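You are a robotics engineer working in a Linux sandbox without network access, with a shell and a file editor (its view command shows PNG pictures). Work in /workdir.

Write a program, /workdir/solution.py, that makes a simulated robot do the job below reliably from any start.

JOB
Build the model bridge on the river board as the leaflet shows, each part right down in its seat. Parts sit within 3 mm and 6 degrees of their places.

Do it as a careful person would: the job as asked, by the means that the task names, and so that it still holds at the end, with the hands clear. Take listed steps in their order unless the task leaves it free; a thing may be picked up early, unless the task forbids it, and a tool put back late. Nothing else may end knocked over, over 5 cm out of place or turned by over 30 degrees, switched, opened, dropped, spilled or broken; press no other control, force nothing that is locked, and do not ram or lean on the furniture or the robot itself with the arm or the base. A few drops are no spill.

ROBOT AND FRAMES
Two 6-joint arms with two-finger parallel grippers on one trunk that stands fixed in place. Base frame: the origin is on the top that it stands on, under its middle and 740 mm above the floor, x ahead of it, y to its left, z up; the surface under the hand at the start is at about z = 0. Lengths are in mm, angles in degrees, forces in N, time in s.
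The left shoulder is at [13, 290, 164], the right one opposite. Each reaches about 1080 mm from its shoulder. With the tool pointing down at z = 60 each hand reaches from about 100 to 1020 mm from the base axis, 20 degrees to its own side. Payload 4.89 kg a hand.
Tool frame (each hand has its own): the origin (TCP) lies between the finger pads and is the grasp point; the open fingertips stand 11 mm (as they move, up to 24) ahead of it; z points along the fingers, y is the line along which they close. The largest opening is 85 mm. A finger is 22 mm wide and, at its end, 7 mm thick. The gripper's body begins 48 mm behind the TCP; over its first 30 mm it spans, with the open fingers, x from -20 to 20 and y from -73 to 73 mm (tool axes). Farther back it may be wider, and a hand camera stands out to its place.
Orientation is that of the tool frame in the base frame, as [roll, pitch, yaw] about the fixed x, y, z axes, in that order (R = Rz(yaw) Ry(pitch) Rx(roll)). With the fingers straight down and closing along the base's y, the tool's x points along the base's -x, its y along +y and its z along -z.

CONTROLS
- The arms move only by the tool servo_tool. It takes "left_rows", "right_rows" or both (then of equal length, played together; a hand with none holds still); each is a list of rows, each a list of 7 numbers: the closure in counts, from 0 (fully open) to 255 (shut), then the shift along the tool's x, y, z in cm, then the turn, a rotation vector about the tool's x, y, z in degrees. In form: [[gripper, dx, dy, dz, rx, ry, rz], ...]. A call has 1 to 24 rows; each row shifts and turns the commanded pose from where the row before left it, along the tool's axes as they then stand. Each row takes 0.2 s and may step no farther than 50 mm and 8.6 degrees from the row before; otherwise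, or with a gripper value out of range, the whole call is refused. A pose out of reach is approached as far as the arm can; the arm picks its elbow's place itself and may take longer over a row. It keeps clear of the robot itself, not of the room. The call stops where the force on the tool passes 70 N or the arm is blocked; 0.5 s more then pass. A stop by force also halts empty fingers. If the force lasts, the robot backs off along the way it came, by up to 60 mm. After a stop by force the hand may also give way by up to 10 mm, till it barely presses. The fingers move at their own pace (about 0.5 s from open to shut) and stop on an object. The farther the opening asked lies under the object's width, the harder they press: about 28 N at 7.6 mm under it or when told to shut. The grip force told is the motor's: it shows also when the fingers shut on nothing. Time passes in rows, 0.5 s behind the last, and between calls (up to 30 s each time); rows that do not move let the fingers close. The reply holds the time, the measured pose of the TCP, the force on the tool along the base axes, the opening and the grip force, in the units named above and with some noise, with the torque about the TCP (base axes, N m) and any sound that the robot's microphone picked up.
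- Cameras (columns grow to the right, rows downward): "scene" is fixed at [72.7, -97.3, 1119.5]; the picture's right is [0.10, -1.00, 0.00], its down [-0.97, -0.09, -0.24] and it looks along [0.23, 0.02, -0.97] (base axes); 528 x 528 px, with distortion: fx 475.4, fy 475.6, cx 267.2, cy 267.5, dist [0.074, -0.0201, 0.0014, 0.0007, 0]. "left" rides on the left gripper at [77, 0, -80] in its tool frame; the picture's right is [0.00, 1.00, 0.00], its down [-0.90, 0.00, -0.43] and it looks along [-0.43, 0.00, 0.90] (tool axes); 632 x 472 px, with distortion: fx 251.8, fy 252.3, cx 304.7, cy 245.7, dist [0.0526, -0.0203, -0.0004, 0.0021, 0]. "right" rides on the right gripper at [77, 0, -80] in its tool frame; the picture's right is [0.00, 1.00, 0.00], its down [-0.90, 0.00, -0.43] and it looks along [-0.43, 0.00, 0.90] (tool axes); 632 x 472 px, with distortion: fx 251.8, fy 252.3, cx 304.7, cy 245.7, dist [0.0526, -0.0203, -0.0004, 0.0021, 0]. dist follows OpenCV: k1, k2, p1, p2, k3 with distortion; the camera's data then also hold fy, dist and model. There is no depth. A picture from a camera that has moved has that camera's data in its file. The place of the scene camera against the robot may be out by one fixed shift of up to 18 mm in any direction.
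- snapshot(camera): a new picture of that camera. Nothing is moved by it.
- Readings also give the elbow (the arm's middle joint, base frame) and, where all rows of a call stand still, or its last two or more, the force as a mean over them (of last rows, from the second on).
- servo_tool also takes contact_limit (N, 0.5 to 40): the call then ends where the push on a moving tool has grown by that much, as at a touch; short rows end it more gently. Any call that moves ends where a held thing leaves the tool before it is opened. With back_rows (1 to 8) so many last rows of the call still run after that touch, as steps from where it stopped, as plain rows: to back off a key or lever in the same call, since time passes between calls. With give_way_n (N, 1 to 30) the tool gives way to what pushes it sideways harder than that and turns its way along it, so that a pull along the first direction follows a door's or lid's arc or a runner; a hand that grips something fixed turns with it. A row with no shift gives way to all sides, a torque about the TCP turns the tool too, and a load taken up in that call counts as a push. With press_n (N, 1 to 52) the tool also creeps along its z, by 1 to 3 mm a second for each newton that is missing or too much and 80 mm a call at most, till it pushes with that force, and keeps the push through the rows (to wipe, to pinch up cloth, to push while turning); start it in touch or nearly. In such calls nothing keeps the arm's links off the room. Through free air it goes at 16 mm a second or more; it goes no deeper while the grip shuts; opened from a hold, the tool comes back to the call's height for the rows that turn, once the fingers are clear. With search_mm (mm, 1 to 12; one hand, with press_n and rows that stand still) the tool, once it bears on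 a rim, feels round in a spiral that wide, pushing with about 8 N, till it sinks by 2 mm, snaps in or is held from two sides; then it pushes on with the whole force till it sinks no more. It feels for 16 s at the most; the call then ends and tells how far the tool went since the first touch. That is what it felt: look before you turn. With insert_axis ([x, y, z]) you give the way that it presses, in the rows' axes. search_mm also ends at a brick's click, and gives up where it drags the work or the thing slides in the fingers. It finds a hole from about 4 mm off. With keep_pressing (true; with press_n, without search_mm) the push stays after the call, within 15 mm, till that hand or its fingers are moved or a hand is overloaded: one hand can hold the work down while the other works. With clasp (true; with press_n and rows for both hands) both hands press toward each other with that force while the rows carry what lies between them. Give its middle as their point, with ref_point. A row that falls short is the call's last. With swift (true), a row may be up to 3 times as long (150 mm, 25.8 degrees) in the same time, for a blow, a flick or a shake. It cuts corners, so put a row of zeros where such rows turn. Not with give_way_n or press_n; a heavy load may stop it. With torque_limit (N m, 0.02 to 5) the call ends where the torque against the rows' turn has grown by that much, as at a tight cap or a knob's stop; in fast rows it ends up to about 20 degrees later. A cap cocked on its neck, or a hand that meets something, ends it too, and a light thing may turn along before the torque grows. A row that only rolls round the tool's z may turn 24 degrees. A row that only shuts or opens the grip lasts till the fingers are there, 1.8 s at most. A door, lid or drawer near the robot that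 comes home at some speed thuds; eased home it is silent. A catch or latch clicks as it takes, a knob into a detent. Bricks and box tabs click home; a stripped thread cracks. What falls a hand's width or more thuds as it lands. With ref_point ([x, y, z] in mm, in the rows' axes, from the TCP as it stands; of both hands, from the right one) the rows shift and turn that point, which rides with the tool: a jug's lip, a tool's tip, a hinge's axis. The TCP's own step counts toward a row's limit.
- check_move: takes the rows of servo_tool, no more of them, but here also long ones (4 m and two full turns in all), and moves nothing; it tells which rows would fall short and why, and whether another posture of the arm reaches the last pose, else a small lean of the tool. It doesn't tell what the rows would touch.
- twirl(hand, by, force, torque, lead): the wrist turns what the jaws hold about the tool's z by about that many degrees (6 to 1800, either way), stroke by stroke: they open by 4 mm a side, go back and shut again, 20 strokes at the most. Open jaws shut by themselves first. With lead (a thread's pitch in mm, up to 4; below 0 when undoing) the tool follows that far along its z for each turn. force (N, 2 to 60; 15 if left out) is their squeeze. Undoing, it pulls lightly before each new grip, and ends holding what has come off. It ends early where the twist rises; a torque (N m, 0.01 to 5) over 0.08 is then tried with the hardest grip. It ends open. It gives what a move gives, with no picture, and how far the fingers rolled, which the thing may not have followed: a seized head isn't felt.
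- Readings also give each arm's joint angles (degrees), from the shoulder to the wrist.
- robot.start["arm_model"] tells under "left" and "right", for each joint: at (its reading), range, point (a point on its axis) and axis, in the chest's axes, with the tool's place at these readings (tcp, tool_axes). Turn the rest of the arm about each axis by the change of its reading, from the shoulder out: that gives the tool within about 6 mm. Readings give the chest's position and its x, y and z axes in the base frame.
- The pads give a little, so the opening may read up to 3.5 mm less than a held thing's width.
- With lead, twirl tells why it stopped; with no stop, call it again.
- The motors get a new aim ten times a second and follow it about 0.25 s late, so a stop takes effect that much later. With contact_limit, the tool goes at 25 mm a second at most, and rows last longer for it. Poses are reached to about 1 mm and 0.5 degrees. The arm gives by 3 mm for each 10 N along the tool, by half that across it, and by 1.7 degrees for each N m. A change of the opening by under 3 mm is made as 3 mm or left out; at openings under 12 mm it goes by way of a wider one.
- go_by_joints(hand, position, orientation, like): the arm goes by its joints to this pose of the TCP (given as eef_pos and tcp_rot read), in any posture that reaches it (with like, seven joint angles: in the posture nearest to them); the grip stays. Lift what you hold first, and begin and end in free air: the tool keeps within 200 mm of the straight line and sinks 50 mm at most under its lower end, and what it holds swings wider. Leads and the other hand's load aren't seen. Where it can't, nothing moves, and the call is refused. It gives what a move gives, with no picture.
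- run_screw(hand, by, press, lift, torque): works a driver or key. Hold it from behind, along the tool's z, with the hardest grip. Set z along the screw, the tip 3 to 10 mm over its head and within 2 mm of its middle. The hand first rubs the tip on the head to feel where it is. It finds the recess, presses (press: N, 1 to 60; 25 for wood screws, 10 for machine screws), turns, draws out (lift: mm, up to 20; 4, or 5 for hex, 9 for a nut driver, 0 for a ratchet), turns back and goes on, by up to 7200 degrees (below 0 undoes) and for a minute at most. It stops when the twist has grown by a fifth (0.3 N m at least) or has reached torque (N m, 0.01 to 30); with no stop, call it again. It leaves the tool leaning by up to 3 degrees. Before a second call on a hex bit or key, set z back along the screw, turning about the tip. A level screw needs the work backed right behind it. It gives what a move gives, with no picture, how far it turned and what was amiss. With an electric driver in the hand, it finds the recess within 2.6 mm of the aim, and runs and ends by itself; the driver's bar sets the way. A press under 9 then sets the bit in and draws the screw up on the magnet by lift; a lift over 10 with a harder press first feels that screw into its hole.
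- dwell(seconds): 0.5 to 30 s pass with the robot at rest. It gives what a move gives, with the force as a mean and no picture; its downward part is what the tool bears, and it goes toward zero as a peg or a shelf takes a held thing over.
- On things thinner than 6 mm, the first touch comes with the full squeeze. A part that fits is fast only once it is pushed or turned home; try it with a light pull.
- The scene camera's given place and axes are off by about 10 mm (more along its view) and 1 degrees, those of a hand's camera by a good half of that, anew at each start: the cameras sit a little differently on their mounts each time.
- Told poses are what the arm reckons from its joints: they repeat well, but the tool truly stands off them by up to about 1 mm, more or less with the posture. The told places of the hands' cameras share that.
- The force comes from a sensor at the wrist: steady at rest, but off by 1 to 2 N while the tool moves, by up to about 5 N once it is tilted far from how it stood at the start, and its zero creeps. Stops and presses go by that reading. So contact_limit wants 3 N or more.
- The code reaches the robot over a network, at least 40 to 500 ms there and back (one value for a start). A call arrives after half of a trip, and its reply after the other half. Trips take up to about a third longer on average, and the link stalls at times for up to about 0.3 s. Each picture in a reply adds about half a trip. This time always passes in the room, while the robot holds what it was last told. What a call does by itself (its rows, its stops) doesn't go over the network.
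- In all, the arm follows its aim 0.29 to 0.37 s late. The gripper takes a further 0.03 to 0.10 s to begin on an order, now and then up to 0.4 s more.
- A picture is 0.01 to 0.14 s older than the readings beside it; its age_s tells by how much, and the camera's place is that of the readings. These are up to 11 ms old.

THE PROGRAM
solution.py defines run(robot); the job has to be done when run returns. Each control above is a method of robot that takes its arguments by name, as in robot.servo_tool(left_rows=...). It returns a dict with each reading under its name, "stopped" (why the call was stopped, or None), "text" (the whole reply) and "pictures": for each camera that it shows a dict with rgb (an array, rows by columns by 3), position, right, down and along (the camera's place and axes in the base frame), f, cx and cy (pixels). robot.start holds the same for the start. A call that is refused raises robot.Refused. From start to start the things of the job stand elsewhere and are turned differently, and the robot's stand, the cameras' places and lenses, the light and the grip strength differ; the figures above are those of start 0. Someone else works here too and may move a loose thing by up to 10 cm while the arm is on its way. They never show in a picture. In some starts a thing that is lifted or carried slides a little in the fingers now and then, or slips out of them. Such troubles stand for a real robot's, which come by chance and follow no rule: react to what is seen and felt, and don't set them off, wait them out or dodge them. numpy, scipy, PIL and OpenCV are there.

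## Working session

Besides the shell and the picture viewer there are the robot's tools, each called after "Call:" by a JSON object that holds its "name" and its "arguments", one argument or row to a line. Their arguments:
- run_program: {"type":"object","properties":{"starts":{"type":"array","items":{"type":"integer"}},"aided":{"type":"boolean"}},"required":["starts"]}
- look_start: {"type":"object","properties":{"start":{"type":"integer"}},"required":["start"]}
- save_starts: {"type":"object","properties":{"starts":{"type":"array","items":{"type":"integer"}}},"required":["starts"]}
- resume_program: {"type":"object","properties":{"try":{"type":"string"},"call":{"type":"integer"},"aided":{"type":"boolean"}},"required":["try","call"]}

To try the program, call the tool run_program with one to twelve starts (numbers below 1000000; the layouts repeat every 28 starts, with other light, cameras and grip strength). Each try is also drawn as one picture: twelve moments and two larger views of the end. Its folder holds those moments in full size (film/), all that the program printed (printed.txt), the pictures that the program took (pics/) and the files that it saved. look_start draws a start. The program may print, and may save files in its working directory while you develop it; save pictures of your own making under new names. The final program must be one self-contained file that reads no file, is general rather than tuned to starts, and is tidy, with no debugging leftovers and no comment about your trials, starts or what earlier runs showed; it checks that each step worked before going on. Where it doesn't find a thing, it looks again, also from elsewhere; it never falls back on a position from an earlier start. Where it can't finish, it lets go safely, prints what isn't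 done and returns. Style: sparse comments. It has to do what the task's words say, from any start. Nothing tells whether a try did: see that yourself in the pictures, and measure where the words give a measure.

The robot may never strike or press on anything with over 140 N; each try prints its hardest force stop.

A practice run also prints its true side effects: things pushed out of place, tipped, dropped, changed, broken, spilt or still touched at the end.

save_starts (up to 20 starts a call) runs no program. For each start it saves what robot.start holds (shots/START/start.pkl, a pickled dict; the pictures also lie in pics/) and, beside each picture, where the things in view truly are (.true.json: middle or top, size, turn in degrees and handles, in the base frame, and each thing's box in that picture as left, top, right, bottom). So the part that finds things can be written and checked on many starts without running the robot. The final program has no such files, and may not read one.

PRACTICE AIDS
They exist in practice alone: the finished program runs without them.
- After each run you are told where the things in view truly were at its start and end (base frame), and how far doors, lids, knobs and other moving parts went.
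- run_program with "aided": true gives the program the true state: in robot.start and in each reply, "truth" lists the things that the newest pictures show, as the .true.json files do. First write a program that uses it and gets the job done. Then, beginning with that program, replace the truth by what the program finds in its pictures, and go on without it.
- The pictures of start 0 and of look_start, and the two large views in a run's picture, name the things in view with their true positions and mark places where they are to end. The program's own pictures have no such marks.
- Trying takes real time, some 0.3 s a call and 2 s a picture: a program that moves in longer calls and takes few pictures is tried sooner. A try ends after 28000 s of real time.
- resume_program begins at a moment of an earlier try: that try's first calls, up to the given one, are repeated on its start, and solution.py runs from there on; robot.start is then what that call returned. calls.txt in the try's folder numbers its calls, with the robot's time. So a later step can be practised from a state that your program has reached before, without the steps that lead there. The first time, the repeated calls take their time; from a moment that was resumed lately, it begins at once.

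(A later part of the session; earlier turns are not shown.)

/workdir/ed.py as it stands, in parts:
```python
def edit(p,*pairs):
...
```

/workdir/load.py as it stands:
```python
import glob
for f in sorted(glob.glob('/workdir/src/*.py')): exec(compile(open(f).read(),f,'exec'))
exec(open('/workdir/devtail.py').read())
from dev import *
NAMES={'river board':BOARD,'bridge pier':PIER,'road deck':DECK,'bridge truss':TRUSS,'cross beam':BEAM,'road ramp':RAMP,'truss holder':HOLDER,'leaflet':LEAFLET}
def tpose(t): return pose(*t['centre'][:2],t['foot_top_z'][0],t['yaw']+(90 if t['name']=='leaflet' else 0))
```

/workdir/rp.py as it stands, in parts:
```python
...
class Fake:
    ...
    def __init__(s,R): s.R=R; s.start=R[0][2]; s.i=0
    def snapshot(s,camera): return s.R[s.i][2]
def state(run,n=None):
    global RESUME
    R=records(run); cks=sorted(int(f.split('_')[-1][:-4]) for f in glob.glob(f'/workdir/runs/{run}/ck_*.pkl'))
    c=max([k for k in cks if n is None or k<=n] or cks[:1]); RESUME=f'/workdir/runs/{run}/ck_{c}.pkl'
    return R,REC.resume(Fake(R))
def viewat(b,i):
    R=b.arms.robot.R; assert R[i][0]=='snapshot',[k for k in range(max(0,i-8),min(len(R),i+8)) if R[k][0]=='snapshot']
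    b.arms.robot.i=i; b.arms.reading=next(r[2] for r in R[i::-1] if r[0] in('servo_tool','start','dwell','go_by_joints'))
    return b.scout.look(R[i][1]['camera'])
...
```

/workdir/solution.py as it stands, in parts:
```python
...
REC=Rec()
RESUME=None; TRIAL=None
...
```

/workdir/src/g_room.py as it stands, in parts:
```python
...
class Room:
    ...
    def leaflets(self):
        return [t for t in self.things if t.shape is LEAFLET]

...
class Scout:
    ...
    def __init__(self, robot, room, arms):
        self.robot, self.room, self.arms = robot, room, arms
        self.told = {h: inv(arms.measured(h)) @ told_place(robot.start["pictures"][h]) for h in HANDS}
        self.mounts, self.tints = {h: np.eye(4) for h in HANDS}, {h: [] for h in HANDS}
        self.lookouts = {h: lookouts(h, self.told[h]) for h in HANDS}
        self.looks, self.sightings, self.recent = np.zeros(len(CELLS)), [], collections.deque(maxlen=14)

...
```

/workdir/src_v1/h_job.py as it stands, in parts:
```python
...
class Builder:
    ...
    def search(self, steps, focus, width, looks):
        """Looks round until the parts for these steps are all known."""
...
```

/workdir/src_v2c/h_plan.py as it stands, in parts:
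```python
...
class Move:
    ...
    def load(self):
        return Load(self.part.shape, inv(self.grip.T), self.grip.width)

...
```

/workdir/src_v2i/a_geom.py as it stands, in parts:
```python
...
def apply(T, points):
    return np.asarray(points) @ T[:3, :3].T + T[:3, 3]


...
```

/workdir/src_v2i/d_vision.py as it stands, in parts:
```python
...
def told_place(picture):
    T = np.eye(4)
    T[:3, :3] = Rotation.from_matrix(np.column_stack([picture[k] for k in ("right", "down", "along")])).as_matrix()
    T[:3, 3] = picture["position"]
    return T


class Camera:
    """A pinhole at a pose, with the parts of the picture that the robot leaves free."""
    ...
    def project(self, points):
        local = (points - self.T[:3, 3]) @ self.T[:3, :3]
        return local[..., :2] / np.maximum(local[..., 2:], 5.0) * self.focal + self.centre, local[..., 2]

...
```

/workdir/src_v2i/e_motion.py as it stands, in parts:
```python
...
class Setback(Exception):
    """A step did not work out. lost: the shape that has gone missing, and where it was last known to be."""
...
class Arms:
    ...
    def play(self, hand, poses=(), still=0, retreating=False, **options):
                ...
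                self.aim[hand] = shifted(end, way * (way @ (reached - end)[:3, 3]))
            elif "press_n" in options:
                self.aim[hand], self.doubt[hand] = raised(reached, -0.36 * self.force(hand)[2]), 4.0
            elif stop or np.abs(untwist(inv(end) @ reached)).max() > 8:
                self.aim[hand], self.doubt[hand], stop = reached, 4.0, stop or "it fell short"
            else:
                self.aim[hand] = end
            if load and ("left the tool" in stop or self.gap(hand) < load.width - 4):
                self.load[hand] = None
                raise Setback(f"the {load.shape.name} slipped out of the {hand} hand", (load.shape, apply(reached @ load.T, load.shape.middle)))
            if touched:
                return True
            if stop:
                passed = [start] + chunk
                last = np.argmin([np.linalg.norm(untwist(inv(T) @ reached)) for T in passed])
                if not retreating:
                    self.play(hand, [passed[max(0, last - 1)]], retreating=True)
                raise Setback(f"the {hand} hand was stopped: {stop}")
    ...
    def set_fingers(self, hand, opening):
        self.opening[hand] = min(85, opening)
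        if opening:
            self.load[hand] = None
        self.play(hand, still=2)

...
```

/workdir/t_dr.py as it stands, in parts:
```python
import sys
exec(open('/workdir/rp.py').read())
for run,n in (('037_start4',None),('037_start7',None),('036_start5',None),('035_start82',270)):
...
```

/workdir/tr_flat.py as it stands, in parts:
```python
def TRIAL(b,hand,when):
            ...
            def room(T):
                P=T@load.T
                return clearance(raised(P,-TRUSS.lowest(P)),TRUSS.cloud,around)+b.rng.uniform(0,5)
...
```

Call:
{"name": "run_program", "arguments": {
  "starts": [124,125,126,127,128,129,130,131,132,133,134,135]
}}

```text
start 124: the program ran to its end; ended at 514 s after 287 calls; force stops 0; side effects: none; picture: runs/043_start124/film.png
truly, at the start (base frame, mm): river board middle [275.0, -30.0, 10.0], turned -90.0 degrees; bridge pier middle [236.0, 279.0, 23.0], turned 167.0 degrees; road ramp middle [92.0, -197.0, 24.0], turned -17.0 degrees; bridge pier middle [441.0, 111.0, 23.0], turned -32.0 degrees; road ramp middle [415.0, -186.0, 24.0], turned 148.0 degrees; road deck middle [405.0, 354.0, 7.0], turned -58.0 degrees; bridge truss middle [413.0, -26.0, 48.0], turned -93.0 degrees; bridge truss middle [457.0, -28.0, 48.0], turned -93.0 degrees; cross beam middle [178.0, 53.0, 10.0], turned -34.0 degrees; cross beam middle [322.0, -388.0, 10.0], turned 17.0 degrees; cross beam middle [528.0, -316.0, 10.0], turned -130.0 degrees; leaflet middle [600.0, -34.0, 133.0], turned -89.0 degrees; truss holder middle [435.0, -27.0, 13.0], turned -93.0 degrees
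truly, at the end (base frame, mm): river board middle [275.0, -30.0, 10.0], turned -90.0 degrees; bridge pier middle [275.0, -118.0, 37.0], turned 90.0 degrees; road ramp middle [277.0, 129.0, 38.0], turned -90.0 degrees; bridge pier middle [276.0, 58.0, 37.0], turned -90.0 degrees; road ramp middle [274.0, -189.0, 38.0], turned 90.0 degrees; road deck middle [276.0, -30.0, 55.0], turned -90.0 degrees; bridge truss middle [298.0, -31.0, 89.0], turned -91.0 degrees; bridge truss middle [254.0, -31.0, 89.0], turned -90.0 degrees; cross beam middle [276.0, 11.0, 122.0], turned -90.0 degrees; cross beam middle [276.0, -73.0, 122.0], turned 89.0 degrees; cross beam middle [275.0, -31.0, 122.0], turned -90.0 degrees; truss holder middle [435.0, -27.0, 13.0], turned -93.0 degrees; antler piece middle [315.0, 499.0, 56.0], turned -90.0 degrees; moose muzzle middle [315.0, 537.0, 38.0], turned -90.0 degrees; leaflet middle [600.0, -34.0, 133.0], turned -89.0 degrees; fir sapling middle [315.0, 575.0, 44.0], turned -90.0 degrees
The bridge is built.

start 125: the program ran to its end; ended at 648 s after 364 calls; force stops 0; side effects: none; picture: runs/043_start125/film.png
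truly, at the start (base frame, mm): river board middle [238.0, -382.0, 10.0], turned -85.0 degrees; bridge pier middle [342.0, -63.0, 23.0], turned -148.0 degrees; road ramp middle [459.0, -799.0, 24.0], turned 149.0 degrees; bridge pier middle [456.0, -162.0, 23.0], turned 156.0 degrees; road ramp middle [172.0, -743.0, 24.0], turned 150.0 degrees; road deck middle [238.0, 47.0, 7.0], turned -8.0 degrees; bridge truss middle [351.0, -386.0, 48.0], turned -87.0 degrees; bridge truss middle [395.0, -383.0, 48.0], turned -87.0 degrees; cross beam middle [358.0, -237.0, 10.0], turned -57.0 degrees; cross beam middle [365.0, -630.0, 10.0], turned -44.0 degrees; cross beam middle [290.0, -804.0, 10.0], turned 47.0 degrees; antler piece middle [315.0, 149.0, 56.0], turned -90.0 degrees; moose muzzle middle [315.0, 187.0, 38.0], turned -90.0 degrees; leaflet middle [604.0, -359.0, 133.0], turned -89.0 degrees; fir sapling middle [315.0, 225.0, 44.0], turned -90.0 degrees; slotted holder middle [315.0, 225.0, 13.0], turned -90.0 degrees
truly, at the end (base frame, mm): river board middle [238.0, -382.0, 10.0], turned -86.0 degrees; bridge pier middle [231.0, -295.0, 37.0], turned -86.0 degrees; road ramp middle [250.0, -541.0, 38.0], turned 95.0 degrees; road ramp middle [225.0, -223.0, 38.0], turned -86.0 degrees; road deck middle [237.0, -382.0, 55.0], turned -86.0 degrees; bridge truss middle [259.0, -381.0, 89.0], turned -86.0 degrees; bridge truss middle [215.0, -384.0, 89.0], turned -86.0 degrees; cross beam middle [234.0, -341.0, 122.0], turned -86.0 degrees; cross beam middle [241.0, -424.0, 122.0], turned 94.0 degrees; cross beam middle [237.0, -382.0, 122.0], turned 94.0 degrees; truss holder middle [371.0, -385.0, 13.0], turned -87.0 degrees; leaflet middle [604.0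, -359.0, 133.0], turned -89.0 degrees
The bridge is built.

start 126: the program ran to its end; ended at 477 s after 313 calls; force stops 0; side effects: none; picture: runs/043_start126/film.png
truly, at the start (base frame, mm): river board middle [285.0, 2.0, 10.0], turned -90.0 degrees; bridge pier middle [100.0, 279.0, 23.0], turned -161.0 degrees; road ramp middle [559.0, -345.0, 24.0], turned -142.0 degrees; bridge pier middle [425.0, 181.0, 23.0], turned -166.0 degrees; road ramp middle [189.0, -379.0, 24.0], turned 59.0 degrees; road deck middle [450.0, 341.0, 7.0], turned 160.0 degrees; bridge truss middle [386.0, 30.0, 48.0], turned -92.0 degrees; bridge truss middle [430.0, 28.0, 48.0], turned -92.0 degrees; cross beam middle [418.0, -112.0, 10.0], turned -104.0 degrees; cross beam middle [138.0, -193.0, 10.0], turned -134.0 degrees; cross beam middle [459.0, -246.0, 10.0], turned 155.0 degrees; leaflet middle [603.0, -59.0, 133.0], turned -90.0 degrees; truss holder middle [408.0, 29.0, 13.0], turned -92.0 degrees
truly, at the end (base frame, mm): river board middle [286.0, 3.0, 10.0], turned -91.0 degrees; bridge pier middle [285.0, -85.0, 37.0], turned -91.0 degrees; road ramp middle [288.0, 163.0, 38.0], turned -91.0 degrees; bridge pier middle [288.0, 91.0, 37.0], turned 89.0 degrees; road ramp middle [284.0, -157.0, 38.0], turned 89.0 degrees; road deck middle [287.0, 3.0, 55.0], turned 89.0 degrees; bridge truss middle [265.0, 3.0, 89.0], turned -91.0 degrees; bridge truss middle [309.0, 3.0, 89.0], turned -91.0 degrees; cross beam middle [287.0, 3.0, 122.0], turned -91.0 degrees; cross beam middle [288.0, 45.0, 122.0], turned -91.0 degrees; cross beam middle [286.0, -39.0, 122.0], turned 89.0 degrees; truss holder middle [408.0, 29.0, 13.0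], turned -92.0 degrees; leaflet middle [603.0, -59.0, 133.0], turned -90.0 degrees
the pier slipped out of the left hand
the left hand was stopped: stopped in row 3 (left hand): the held thing left the tool; the commanded pose is now the measured one
The bridge is built.

start 127: the program ran to its end; ended at 433 s after 277 calls; force stops 0; side effects: none; picture: runs/043_start127/film.png
truly, at the start (base frame, mm): river board middle [204.0, 42.0, 10.0], turned -82.0 degrees; bridge pier middle [61.0, 258.0, 23.0], turned -117.0 degrees; road ramp middle [212.0, -306.0, 24.0], turned 26.0 degrees; bridge pier middle [357.0, 198.0, 23.0], turned 140.0 degrees; road ramp middle [344.0, -421.0, 24.0], turned 159.0 degrees; road deck middle [333.0, 415.0, 7.0], turned 3.0 degrees; bridge truss middle [393.0, 37.0, 48.0], turned -93.0 degrees; cross beam middle [381.0, -136.0, 10.0], turned -57.0 degrees; cross beam middle [336.0, -329.0, 10.0], turned -47.0 degrees; cross beam middle [380.0, -279.0, 10.0], turned 92.0 degrees; leaflet middle [532.0, -91.0, 133.0], turned -88.0 degrees; truss holder middle [371.0, 38.0, 13.0], turned -93.0 degrees
truly, at the end (base frame, mm): river board middle [204.0, 42.0, 10.0], turned -83.0 degrees; bridge pier middle [216.0, -46.0, 37.0], turned -82.0 degrees; road ramp middle [184.0, 200.0, 38.0], turned -82.0 degrees; bridge pier middle [193.0, 129.0, 37.0], turned 98.0 degrees; road ramp middle [225.0, -116.0, 38.0], turned 98.0 degrees; road deck middle [204.0, 41.0, 55.0], turned -82.0 degrees; bridge truss middle [226.0, 45.0, 89.0], turned -82.0 degrees; bridge truss middle [183.0, 39.0, 89.0], turned -82.0 degrees; cross beam middle [199.0, 83.0, 122.0], turned -83.0 degrees; cross beam middle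 [210.0, 0.0, 122.0], turned -82.0 degrees; cross beam middle [204.0, 42.0, 122.0], turned 98.0 degrees; truss holder middle [371.0, 38.0, 13.0], turned -93.0 degrees; leaflet middle [532.0, -91.0, 133.0], turned -88.0 degrees
The bridge is built.

start 128: the program ran to its end; ended at 443 s after 300 calls; force stops 0; side effects: none; picture: runs/043_start128/film.png
truly, at the start (base frame, mm): river board middle [243.0, 106.0, 10.0], turned -88.0 degrees; bridge pier middle [368.0, 221.0, 23.0], turned -154.0 degrees; road ramp middle [100.0, -147.0, 24.0], turned -130.0 degrees; bridge pier middle [129.0, 276.0, 23.0], turned -161.0 degrees; road ramp middle [204.0, -275.0, 24.0], turned -148.0 degrees; road deck middle [370.0, 495.0, 7.0], turned 2.0 degrees; bridge truss middle [357.0, -18.0, 48.0], turned -104.0 degrees; bridge truss middle [399.0, -29.0, 48.0], turned -104.0 degrees; cross beam middle [134.0, 59.0, 10.0], turned -36.0 degrees; cross beam middle [335.0, -271.0, 10.0], turned 89.0 degrees; cross beam middle [300.0, -197.0, 10.0], turned -28.0 degrees; leaflet middle [552.0, 150.0, 133.0], turned -90.0 degrees; truss holder middle [378.0, -23.0, 13.0], turned -104.0 degrees
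truly, at the end (base frame, mm): river board middle [243.0, 106.0, 10.0], turned -89.0 degrees; bridge pier middle [241.0, 194.0, 37.0], turned 92.0 degrees; road ramp middle [239.0, 265.0, 38.0], turned -88.0 degrees; bridge pier middle [246.0, 18.0, 37.0], turned -89.0 degrees; road ramp middle [247.0, -54.0, 38.0], turned 92.0 degrees; road deck middle [244.0, 105.0, 55.0], turned -89.0 degrees; bridge truss middle [222.0, 105.0, 89.0], turned -89.0 degrees; bridge truss middle [266.0, 106.0, 89.0], turned -89.0 degrees; cross beam middle [243.0, 147.0, 122.0], turned -89.0 degrees; cross beam middle [245.0, 63.0, 122.0], turned 91.0 degrees; cross beam middle [244.0, 105.0, 122.0], turned -89.0 degrees; truss holder middle [378.0, -23.0, 13.0], turned -104.0 degrees; leaflet middle [552.0, 150.0, 133.0], turned -90.0 degrees
the pier slipped out of the left hand
The bridge is built.

start 129: the program ran to its end; ended at 435 s after 276 calls; force stops 0; side effects: none; picture: runs/043_start129/film.png
truly, at the start (base frame, mm): river board middle [228.0, 31.0, 10.0], turned -79.0 degrees; bridge pier middle [363.0, 167.0, 23.0], turned -4.0 degrees; road ramp middle [134.0, -271.0, 24.0], turned -19.0 degrees; bridge pier middle [414.0, 268.0, 23.0], turned -123.0 degrees; road ramp middle [218.0, -445.0, 24.0], turned 80.0 degrees; road deck middle [364.0, 436.0, 7.0], turned -19.0 degrees; bridge truss middle [377.0, 31.0, 48.0], turned -89.0 degrees; bridge truss middle [421.0, 32.0, 48.0], turned -89.0 degrees; cross beam middle [375.0, -269.0, 10.0], turned -80.0 degrees; cross beam middle [379.0, -362.0, 10.0], turned 16.0 degrees; cross beam middle [543.0, -284.0, 10.0], turned 159.0 degrees; leaflet middle [601.0, 100.0, 133.0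], turned -92.0 degrees; truss holder middle [399.0, 31.0, 13.0], turned -89.0 degrees
truly, at the end (base frame, mm): river board middle [228.0, 32.0, 10.0], turned -79.0 degrees; bridge pier middle [244.0, -55.0, 37.0], turned -79.0 degrees; road ramp middle [198.0, 188.0, 38.0], turned -79.0 degrees; bridge pier middle [212.0, 118.0, 37.0], turned -79.0 degrees; road ramp middle [258.0, -125.0, 38.0], turned 101.0 degrees; road deck middle [228.0, 32.0, 55.0], turned -79.0 degrees; bridge truss middle [250.0, 36.0, 89.0], turned -79.0 degrees; bridge truss middle [207.0, 28.0, 89.0], turned -79.0 degrees; cross beam middle [228.0, 32.0, 122.0], turned -79.0 degrees; cross beam middle [236.0, -9.0, 122.0], turned 101.0 degrees; cross beam middle [221.0, 74.0, 122.0], turned 101.0 degrees; truss holder middle [399.0, 31.0, 13.0], turned -89.0 degrees; leaflet middle [601.0, 100.0, 133.0], turned -92.0 degrees
The bridge is built.

start 130: the program ran to its end; ended at 475 s after 300 calls; force stops 0; side effects: none; picture: runs/043_start130/film.png
truly, at the start (base frame, mm): river board middle [294.0, 33.0, 10.0], turned -89.0 degrees; bridge pier middle [400.0, 486.0, 23.0], turned -2.0 degrees; bridge pier middle [447.0, 351.0, 23.0], turned 133.0 degrees; road ramp middle [140.0, -170.0, 24.0], turned 79.0 degrees; road deck middle [269.0, 353.0, 7.0], turned -1.0 degrees; bridge truss middle [417.0, 2.0, 48.0], turned -92.0 degrees; bridge truss middle [461.0, 0.0, 48.0], turned -92.0 degrees; cross beam middle [449.0, 177.0, 10.0], turned -157.0 degrees; cross beam middle [404.0, -256.0, 10.0], turned 163.0 degrees; leaflet middle [597.0, 17.0, 133.0], turned -91.0 degrees; truss holder middle [439.0, 1.0, 13.0], turned -92.0 degrees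; antler piece middle [315.0, 549.0, 56.0], turned -90.0 degrees
truly, at the end (base frame, mm): river board middle [293.0, 33.0, 10.0], turned -89.0 degrees; bridge pier middle [293.0, 120.0, 37.0], turned -89.0 degrees; road ramp middle [291.0, 192.0, 38.0], turned -89.0 degrees; bridge pier middle [295.0, -56.0, 37.0], turned 91.0 degrees; road ramp middle [296.0, -127.0, 38.0], turned 91.0 degrees; road deck middle [294.0, 32.0, 55.0], turned -89.0 degrees; bridge truss middle [272.0, 31.0, 89.0], turned -89.0 degrees; bridge truss middle [316.0, 32.0, 89.0], turned -89.0 degrees; cross beam middle [294.0, 73.0, 122.0], turned -89.0 degrees; cross beam middle [294.0, 31.0, 122.0], turned -89.0 degrees; cross beam middle [295.0, -11.0, 122.0], turned 91.0 degrees; truss holder middle [439.0, 1.0, 13.0], turned -92.0 degrees; leaflet middle [597.0, 17.0, 133.0], turned -91.0 degrees
The bridge is built.

start 131: the program ran to its end; ended at 456 s after 272 calls; force stops 0; side effects: none; picture: runs/043_start131/film.png
truly, at the start (base frame, mm): river board middle [268.0, 54.0, 10.0], turned -97.0 degrees; bridge pier middle [410.0, 189.0, 23.0], turned -97.0 degrees; road ramp middle [525.0, -234.0, 24.0], turned -27.0 degrees; bridge pier middle [221.0, 333.0, 23.0], turned 89.0 degrees; road ramp middle [287.0, -423.0, 24.0], turned 180.0 degrees; road deck middle [224.0, 449.0, 7.0], turned 178.0 degrees; bridge truss middle [395.0, 18.0, 48.0], turned -89.0 degrees; bridge truss middle [439.0, 19.0, 48.0], turned -89.0 degrees; cross beam middle [310.0, -256.0, 10.0], turned -137.0 degrees; cross beam middle [410.0, -191.0, 10.0], turned -41.0 degrees; cross beam middle [402.0, -307.0, 10.0], turned 32.0 degrees; leaflet middle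 [596.0, 83.0, 133.0], turned -89.0 degrees; truss holder middle [417.0, 18.0, 13.0], turned -89.0 degrees
truly, at the end (base frame, mm): river board middle [269.0, 54.0, 10.0], turned -97.0 degrees; bridge pier middle [280.0, 142.0, 37.0], turned -97.0 degrees; road ramp middle [288.0, 212.0, 38.0], turned -97.0 degrees; bridge pier middle [259.0, -33.0, 37.0], turned 83.0 degrees; road ramp middle [250.0, -104.0, 38.0], turned 83.0 degrees; road deck middle [270.0, 55.0, 55.0], turned -97.0 degrees; bridge truss middle [248.0, 58.0, 89.0], turned -97.0 degrees; bridge truss middle [292.0, 53.0, 89.0], turned -97.0 degrees; cross beam middle [265.0, 14.0, 122.0], turned -97.0 degrees; cross beam middle [275.0, 97.0, 122.0], turned -96.0 degrees; cross beam middle [270.0, 55.0, 122.0], turned 83.0 degrees; truss holder middle [417.0, 18.0, 13.0], turned -89.0 degrees; leaflet middle [596.0, 83.0, 133.0], turned -89.0 degrees
The bridge is built.

start 132: the program ran to its end; ended at 481 s after 323 calls; force stops 0; side effects: none; picture: runs/043_start132/film.png
truly, at the start (base frame, mm): river board middle [225.0, 70.0, 10.0], turned -90.0 degrees; bridge pier middle [88.0, 241.0, 23.0], turned -158.0 degrees; road ramp middle [420.0, -260.0, 24.0], turned -121.0 degrees; bridge pier middle [335.0, 330.0, 23.0], turned -41.0 degrees; road ramp middle [289.0, -325.0, 24.0], turned -107.0 degrees; road deck middle [423.0, 476.0, 7.0], turned 157.0 degrees; bridge truss middle [355.0, 74.0, 48.0], turned -110.0 degrees; bridge truss middle [396.0, 59.0, 48.0], turned -110.0 degrees; cross beam middle [401.0, 201.0, 10.0], turned 9.0 degrees; cross beam middle [87.0, -195.0, 10.0], turned -63.0 degrees; cross beam middle [374.0, -80.0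, 10.0], turned 94.0 degrees; leaflet middle [546.0, 121.0, 133.0], turned -89.0 degrees; truss holder middle [375.0, 66.0, 13.0], turned -110.0 degrees
truly, at the end (base frame, mm): river board middle [226.0, 71.0, 10.0], turned -90.0 degrees; bridge pier middle [225.0, -18.0, 37.0], turned -90.0 degrees; road ramp middle [225.0, -89.0, 38.0], turned 90.0 degrees; bridge pier middle [227.0, 158.0, 37.0], turned -90.0 degrees; road ramp middle [227.0, 230.0, 38.0], turned -90.0 degrees; road deck middle [226.0, 70.0, 55.0], turned 90.0 degrees; bridge truss middle [248.0, 69.0, 89.0], turned -90.0 degrees; bridge truss middle [204.0, 70.0, 89.0], turned -90.0 degrees; cross beam middle [227.0, 111.0, 122.0], turned 89.0 degrees; cross beam middle [227.0, 69.0, 122.0], turned -91.0 degrees; cross beam middle [226.0, 28.0, 122.0], turned 89.0 degrees; truss holder middle [375.0, 66.0, 13.0], turned -110.0 degrees; leaflet middle [546.0, 121.0, 133.0], turned -89.0 degrees
the ramp slipped out of the left hand
The bridge is built.

start 133: the program ran to its end; ended at 458 s after 288 calls; force stops 0; side effects: none; picture: runs/043_start133/film.png
truly, at the start (base frame, mm): river board middle [139.0, -3.0, 10.0], turned 93.0 degrees; bridge pier middle [194.0, 359.0, 23.0], turned -34.0 degrees; road ramp middle [309.0, -269.0, 24.0], turned -123.0 degrees; bridge pier middle [280.0, 235.0, 23.0], turned 146.0 degrees; road ramp middle [493.0, -326.0, 24.0], turned 59.0 degrees; road deck middle [425.0, 375.0, 7.0], turned 128.0 degrees; bridge truss middle [351.0, -14.0, 48.0], turned -104.0 degrees; bridge truss middle [394.0, -25.0, 48.0], turned -104.0 degrees; cross beam middle [322.0, 127.0, 10.0], turned -65.0 degrees; cross beam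 middle [317.0, -153.0, 10.0], turned 171.0 degrees; cross beam middle [444.0, -422.0, 10.0], turned 76.0 degrees; leaflet middle [576.0, 1.0, 133.0], turned -92.0 degrees; truss holder middle [373.0, -19.0, 13.0], turned -104.0 degrees
truly, at the end (base frame, mm): river board middle [141.0, -1.0, 10.0], turned 93.0 degrees; bridge pier middle [145.0, -90.0, 37.0], turned -87.0 degrees; road ramp middle [132.0, 158.0, 38.0], turned -87.0 degrees; bridge pier middle [136.0, 86.0, 37.0], turned 93.0 degrees; road ramp middle [149.0, -161.0, 38.0], turned 93.0 degrees; road deck middle [141.0, -2.0, 55.0], turned 93.0 degrees; bridge truss middle [119.0, -4.0, 89.0], turned -87.0 degrees; bridge truss middle [163.0, -1.0, 89.0], turned -87.0 degrees; cross beam middle [139.0, 39.0, 122.0], turned -87.0 degrees; cross beam middle [141.0, -2.0, 122.0], turned 92.0 degrees; cross beam middle [143.0, -44.0, 122.0], turned 93.0 degrees; truss holder middle [373.0, -19.0, 13.0], turned -104.0 degrees; moose muzzle middle [315.0, 587.0, 38.0], turned -90.0 degrees; antler piece middle [315.0, 549.0, 56.0], turned -90.0 degrees; slotted holder middle [315.0, 625.0, 13.0], turned -90.0 degrees
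the pier is no longer where it was
The bridge is built.

start 134: the program ran to its end; ended at 484 s after 283 calls; force stops 0; side effects: none; picture: runs/043_start134/film.png
truly, at the start (base frame, mm): river board middle [216.0, 43.0, 10.0], turned -92.0 degrees; road ramp middle [369.0, -176.0, 24.0], turned -18.0 degrees; bridge pier middle [443.0, 312.0, 23.0], turned -100.0 degrees; road ramp middle [197.0, -380.0, 24.0], turned 16.0 degrees; road deck middle [320.0, 468.0, 7.0], turned 22.0 degrees; bridge truss middle [346.0, 113.0, 48.0], turned -119.0 degrees; bridge truss middle [384.0, 91.0, 48.0], turned -119.0 degrees; cross beam middle [464.0, -304.0, 10.0], turned -177.0 degrees; cross beam middle [409.0, -32.0, 10.0], turned -162.0 degrees; cross beam middle [387.0, -252.0, 10.0], turned 66.0 degrees; leaflet middle [560.0, 63.0, 133.0], turned -91.0 degrees; truss holder middle [365.0, 102.0, 13.0], turned -119.0 degrees
truly, at the end (base frame, mm): river board middle [216.0, 43.0, 10.0], turned -92.0 degrees; bridge pier middle [213.0, -45.0, 37.0], turned 88.0 degrees; road ramp middle [210.0, -117.0, 38.0], turned 88.0 degrees; bridge pier middle [220.0, 130.0, 37.0], turned -92.0 degrees; road ramp middle [222.0, 202.0, 38.0], turned -92.0 degrees; road deck middle [217.0, 42.0, 55.0], turned 88.0 degrees; bridge truss middle [195.0, 43.0, 89.0], turned -92.0 degrees; bridge truss middle [239.0, 42.0, 89.0], turned -92.0 degrees; cross beam middle [217.0, 42.0, 122.0], turned -92.0 degrees; cross beam middle [219.0, 84.0, 122.0], turned -92.0 degrees; cross beam middle [215.0, 0.0, 122.0], turned 88.0 degrees; truss holder middle [365.0, 102.0, 13.0], turned -119.0 degrees; leaflet middle [560.0, 63.0, 133.0],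 turned -91.0 degrees
the pier is no longer where it was
The bridge is built.

start 135: the program ran to its end; ended at 431 s after 277 calls; force stops 0; side effects: none; picture: runs/043_start135/film.png
truly, at the start (base frame, mm): river board middle [198.0, 103.0, 10.0], turned -91.0 degrees; bridge pier middle [279.0, 374.0, 23.0], turned 59.0 degrees; road ramp middle [373.0, -309.0, 24.0], turned -114.0 degrees; bridge pier middle [374.0, 379.0, 23.0], turned 57.0 degrees; road ramp middle [149.0, -283.0, 24.0], turned 50.0 degrees; road deck middle [377.0, 472.0, 7.0], turned -3.0 degrees; bridge truss middle [332.0, 175.0, 48.0], turned -92.0 degrees; bridge truss middle [376.0, 173.0, 48.0], turned -92.0 degrees; cross beam middle [306.0, -59.0, 10.0], turned 160.0 degrees; cross beam middle [470.0, -211.0, 10.0], turned 119.0 degrees; cross beam middle [276.0, -221.0, 10.0], turned -101.0 degrees; leaflet middle [551.0, 76.0, 133.0], turned -87.0 degrees; truss holder middle [354.0, 174.0, 13.0], turned -92.0 degrees
truly, at the end (base frame, mm): river board middle [198.0, 103.0, 10.0], turned -91.0 degrees; bridge pier middle [200.0, 191.0, 37.0], turned 89.0 degrees; road ramp middle [201.0, 263.0, 38.0], turned -91.0 degrees; bridge pier middle [197.0, 15.0, 37.0], turned 89.0 degrees; road ramp middle [196.0, -57.0, 38.0], turned 89.0 degrees; road deck middle [199.0, 102.0, 55.0], turned -91.0 degrees; bridge truss middle [177.0, 102.0, 89.0], turned -91.0 degrees; bridge truss middle [221.0, 101.0, 89.0], turned -91.0 degrees; cross beam middle [200.0, 143.0, 122.0], turned 89.0 degrees; cross beam middle [198.0, 102.0, 122.0], turned 89.0 degrees; cross beam middle [198.0, 60.0, 122.0], turned -91.0 degrees; truss holder middle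 [354.0, 174.0, 13.0], turned -92.0 degrees; leaflet middle [551.0, 76.0, 133.0], turned -87.0 degrees
The bridge is built.
```

```bash
cd /workdir && export OMP_NUM_THREADS=1 OPENBLAS_NUM_THREADS=1 && cp -r src src_v2j && cat > t_r.py <<'E'
exec(open('/workdir/rp.py').read())
ims=[]
for s in range(108,136):
    run=sorted(glob.glob(f'/workdir/runs/04[0-3]_start{s}'))[-1].split('/')[-1]
    R,b=state(run)
    L=b.room.leaflets()
    if not L: ims.append(np.zeros((150,210,3),np.uint8)); print(s,'no leaflet'); continue
    T=min(L,key=lambda t:abs(t.T[1,3]-b.room.site.T[1,3])).T
    t,y=np.meshgrid(np.linspace(1,0,150),np.linspace(210,-210,210),indexing='ij')
    P=apply(T,np.stack([-96+152*t,y,265*t],-1).reshape(-1,3))
    best=None
    for i,r in enumerate(R):
        if r[0]=='snapshot':
            h=r[1]['camera']; pic=r[2]['pictures'][h]; cam=Camera(pic,told_place(pic)@b.scout.mounts[h])
            uv,d=cam.project(P[::97]); ok=((d>30)&(uv[:,0]>0)&(uv[:,0]<632)&(uv[:,1]>0)&(uv[:,1]<330)).mean()
            sc=ok**3*cv2.contourArea(cv2.convexHull(np.clip(uv,0,632).astype(np.float32)))
            if best is None or sc>best[0]: best=(sc,i)
    v=viewat(b,best[1]); uv=v.project(P)[0].reshape(150,210,2).astype(np.float32)
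    im=cv2.remap(v.rgb,uv,None,cv2.INTER_LINEAR)[...,::-1].copy(); cv2.putText(im,str(s%28),(2,145),0,0.4,(0,0,255)); ims.append(im)
cv2.imwrite('t.png',np.vstack([np.hstack(ims[i:i+7]) for i in range(0,28,7)]))
E
python t_r.py
```

```text
(no output)
```

View /workdir/t.png

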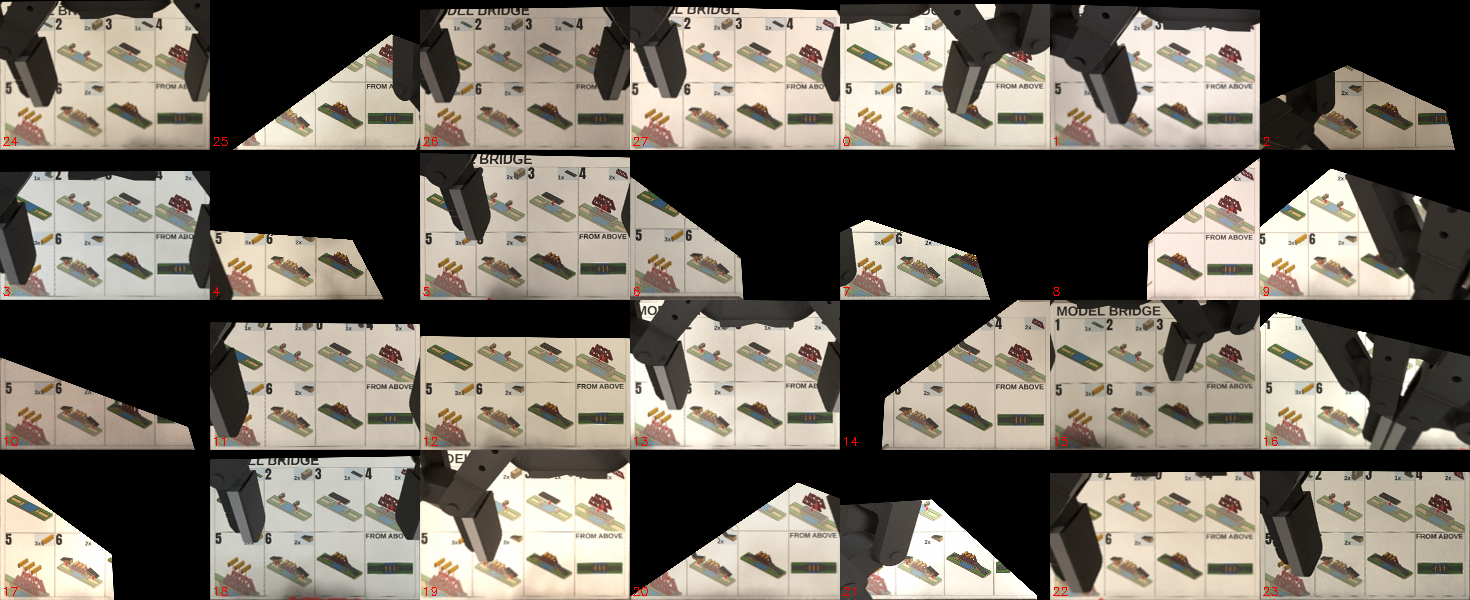

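```bash
cd /workdir && export OMP_NUM_THREADS=1 OPENBLAS_NUM_THREADS=1 && cat > e.py <<'E'
from ed import edit
edit('src/e_motion.py',
("""                self.load[hand] = None
                raise Setback(f"the {load.shape.name} slipped""","""                self.set_fingers(hand, load.width + 4)
                raise Setback(f"the {load.shape.name} slipped"""))
E
python e.py && python mk.py final && python - <<'E'
import ast,re
src=open('solution.py').read(); t=ast.parse(src)
names={}
for n in ast.walk(t):
    if isinstance(n,ast.Name) and isinstance(n.ctx,ast.Load): names[n.id]=names.get(n.id,0)+1
    if isinstance(n,ast.Attribute) and isinstance(n.ctx,ast.Load): names[n.attr]=names.get(n.attr,0)+1
for n in ast.walk(t):
    if isinstance(n,(ast.FunctionDef,ast.ClassDef)) and n.name not in names and not n.name.startswith('__'): print('unused def',n.name)
    if isinstance(n,(ast.Import,ast.ImportFrom)):
        for a in n.names:
            if (a.asname or a.name) not in names: print('unused import',a.name)
    if isinstance(n,ast.Name) and isinstance(n.ctx,ast.Store) and n.id not in names and n.id!='_': print('unused name',n.id,n.lineno)
    if isinstance(n,ast.Attribute) and isinstance(n.ctx,ast.Store) and n.attr not in names: print('unused attr',n.attr,n.lineno)
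print(len(src.split('\n')),max(map(len,src.split('\n'))))
print([l for l in src.split('\n') if re.search(r'trace|REC\b|TRIAL|RESUME|# dev|open\(|pickle|truth|start ?\d|trial',l)])
E
grep -n "^\s*#" solution.py | cut -c1-170; sed -n 1,153p solution.py
```

```text
2309 lines
2310 146
['        """The few likeliest poses of any kind on the line from the eye through a seed, by trial and improvement."""', '            trials = poses[:, None] @ twists(changes[:, :3], changes[:, 3:])', '            scores = rate(trials.reshape(-1, 4, 4)).reshape(len(poses), -1)', '            poses = trials[np.arange(len(poses)), scores.argmax(1)]']
22:# ---------------------------------------------------------------- poses
156:# ---------------------------------------------------------------- the robot's own shape
163:# The gaps that are kept between one link and another; the last two links stand for the load.
341:# ---------------------------------------------------------------- the kit
485:# The leaflet's steps in their order: the seats in the board's frame, how deep they are, and which part forms them.
493:# Parts without a lead-in go in corner first: pitched and rolled by so much, and so far inside the seat's walls.
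497:# ---------------------------------------------------------------- seeing
499:# Log colour ratios (red to green, both to blue), measured from the table's.
503:# Where each colour's pixels lie: across and along the drift of the light's colour, and in brightness.
603:        # The table's tint is the commonest one in front of the robot; the camera's earlier pictures have a say too.
630:        # Shade can be warm enough to hide the little by which the road differs from the table.
672:        # Next to a strong colour, a mix of the channels that is blind to the other side ignores its shading too.
725:        # A seventh unknown lets the whole outline seem a little fatter or thinner than it is.
928:# ---------------------------------------------------------------- moving
1032:            # Resting poses scatter about the commanded one, so their running mean tells where that lies.
1133:# ---------------------------------------------------------------- grips
1135:# Holds for seating a part: heading of the hand, width, height of the fingertips, places along the pads, cost.
1141:# Holds from any side: a turn that takes y to the closing line, the width, and points midway between the pads.
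1148:# How a part can be laid on the table, upright first and then by how far it is from that.
1229:# ---------------------------------------------------------------- knowing the room
1559:            # Its long edges match just as well when the fit has slid along them.
1627:        # Views are bulky, and later ones need not be kept.
1669:# ---------------------------------------------------------------- planning
1759:        # On the way up, neither the shut hand nor its load may catch under the bridge.
1929:            # A part is best drawn by its leading end.
1966:# ---------------------------------------------------------------- building
1968:# Sideways offsets (along the pads, across them) for one try at a seat after the other.
1970:# How far outward of its seat a part comes to rest on the rim.
2005:        # The pads centre the part and square it up; along them it stays where it stood.
2090:        # Only on a long part does a slight swing show reliably.
2177:                # A try may have turned the part in the fingers and nudged the board.
"""Builds the model bridge: finds the parts with the hand cameras and seats them in the leaflet's order."""
import bisect
import collections
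import contextlib
import copy
import functools
import itertools

import cv2
import numpy as np
from scipy import ndimage
from scipy.optimize import least_squares, linear_sum_assignment
from scipy.spatial import ConvexHull
from scipy.spatial.transform import Rotation

HANDS = ("left", "right")
OTHER = {"left": "right", "right": "left"}
UP = np.array([0.0, 0.0, 1.0])
FINGERS_DOWN = np.diag([-1.0, 1.0, -1.0, 1.0])


# ---------------------------------------------------------------- poses

def pose(x=0.0, y=0.0, z=0.0, yaw=0.0, pitch=0.0, roll=0.0):
    T = np.eye(4)
    T[:3, :3] = Rotation.from_euler("xyz", [roll, pitch, yaw], degrees=True).as_matrix()
    T[:3, 3] = x, y, z
    return T


def tool(x, y, z, yaw=0.0, tilt=0.0):
    """Fingers down, the camera behind the heading yaw; tilt leans the hand about its closing line."""
    return pose(x, y, z, yaw) @ FINGERS_DOWN @ pose(pitch=tilt)


def twist(v):
    """Pose from a shift (mm) and a rotation vector (degrees)."""
    T = np.eye(4)
    T[:3, :3] = cv2.Rodrigues(np.radians(np.asarray(v[3:6], float)))[0]
    T[:3, 3] = v[:3]
    return T


def twists(shifts, spins):
    T = np.tile(np.eye(4), (len(shifts), 1, 1))
    T[:, :3, :3], T[:, :3, 3] = Rotation.from_rotvec(spins, degrees=True).as_matrix(), shifts
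    return T


def untwist(T):
    return np.r_[T[:3, 3], Rotation.from_matrix(T[:3, :3]).as_rotvec(degrees=True)]


def inv(T):
    out = np.eye(4)
    out[:3, :3] = T[:3, :3].T
    out[:3, 3] = -T[:3, :3].T @ T[:3, 3]
    return out


def apply(T, points):
    return np.asarray(points) @ T[:3, :3].T + T[:3, 3]


def shifted(T, by):
    out = T.copy()
    out[:3, 3] += by
    return out


def raised(T, dz):
    return shifted(T, dz * UP)


def backed(T, distance):
    """A tool's pose, drawn back the steepest way that its pads allow."""
    closing = T[..., :3, 1]
    out = np.array(T)
    out[..., :3, 3] += distance * unit(UP - closing * closing[..., 2:])
    return out


def turned(T, spin, about):
    """A pose turned by a rotation vector about a point, both in the base frame."""
    return pose(*about) @ twist(np.r_[0, 0, 0, spin]) @ pose(*-about) @ T


def swing(a, b):
    """The least turn that takes one direction to another."""
    return unit(np.cross(a, b)) * np.degrees(np.arccos(np.clip(a @ b, -1, 1)))


def heading(T):
    return np.degrees(np.arctan2(T[1, 0], T[0, 0]))


def lean(T):
    return np.degrees(np.arccos(np.clip(T[2, 2], -1, 1)))


def wrap(angle, period=360.0):
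    return (angle + period / 2) % period - period / 2


def unit(v):
    return v / np.maximum(np.linalg.norm(v, axis=-1, keepdims=True), 1e-9)


def dot(a, b):
    return np.einsum("...i,...i->...", a, b)


def by_axis(axis, along, across, about, tip):
    """Figures for the shifts and turns of a frame, by whether its axes lie along this direction or across it."""
    on = np.abs(axis) > 0.7
    return np.r_[np.where(on, along, across), np.where(on, about, tip)]


def box_points(xs, ys, zs):
    return np.array(list(itertools.product(xs, ys, zs)), float)


class Solid:
    """Convex hull of some points, in one colour; a round one shows no creases."""

    def __init__(self, points, colour="any", round_=False):
        hull = ConvexHull(points)
        self.points = np.asarray(points, float)[hull.vertices]
        self.planes = np.unique(hull.equations.round(4) + 0.0, axis=0)
        self.colour, self.round = colour, round_

    def edges(self):
        on = np.abs(self.points @ self.planes[:, :3].T + self.planes[:, 3]) < 0.04
        return [(self.points[i], self.points[j]) for i, j in itertools.combinations(range(len(on)), 2)
                if (on[i] & on[j]).sum() >= 2]

    def moved(self, T):
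        out = copy.copy(self)
        out.points = apply(T, self.points)
        normals = self.planes[:, :3] @ T[:3, :3].T
        out.planes = np.c_[normals, self.planes[:, 3] - normals @ T[:3, 3]]
        return out

    def distance(self, points):
        return (points @ self.planes[:, :3].T + self.planes[:, 3]).max(-1)

    def meet(self, eye, rays):
        """How far along each ray from the eye the solid begins (inf: never), and at which face."""
        rate = rays @ self.planes[:, :3].T
        t = -(self.planes[:, :3] @ eye + self.planes[:, 3]) / np.where(np.abs(rate) < 1e-9, 1e-9, rate)
        entering = np.where(rate < -1e-9, t, -np.inf)
        near, far = entering.max(1), np.where(rate < -1e-9, np.inf, t).min(1)
        return np.where((near < far) & (far > 0), near, np.inf), entering.argmax(1)
```

```bash
cd /workdir && sed -i 's/by trial and improvement/by random search/; s/\btrials\b/variants/g' src/d_vision.py && python mk.py final && grep -c "trial" solution.py; python -c "import solution; print(solution.run)"; rm -rf __pycache__; cp solution.py final_a.py; md5sum solution.py
```

```text
2309 lines
0
<function run at 0x7f697fc463e0>
c44c0af2192285f339ae221bd2326ff8  solution.py
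```

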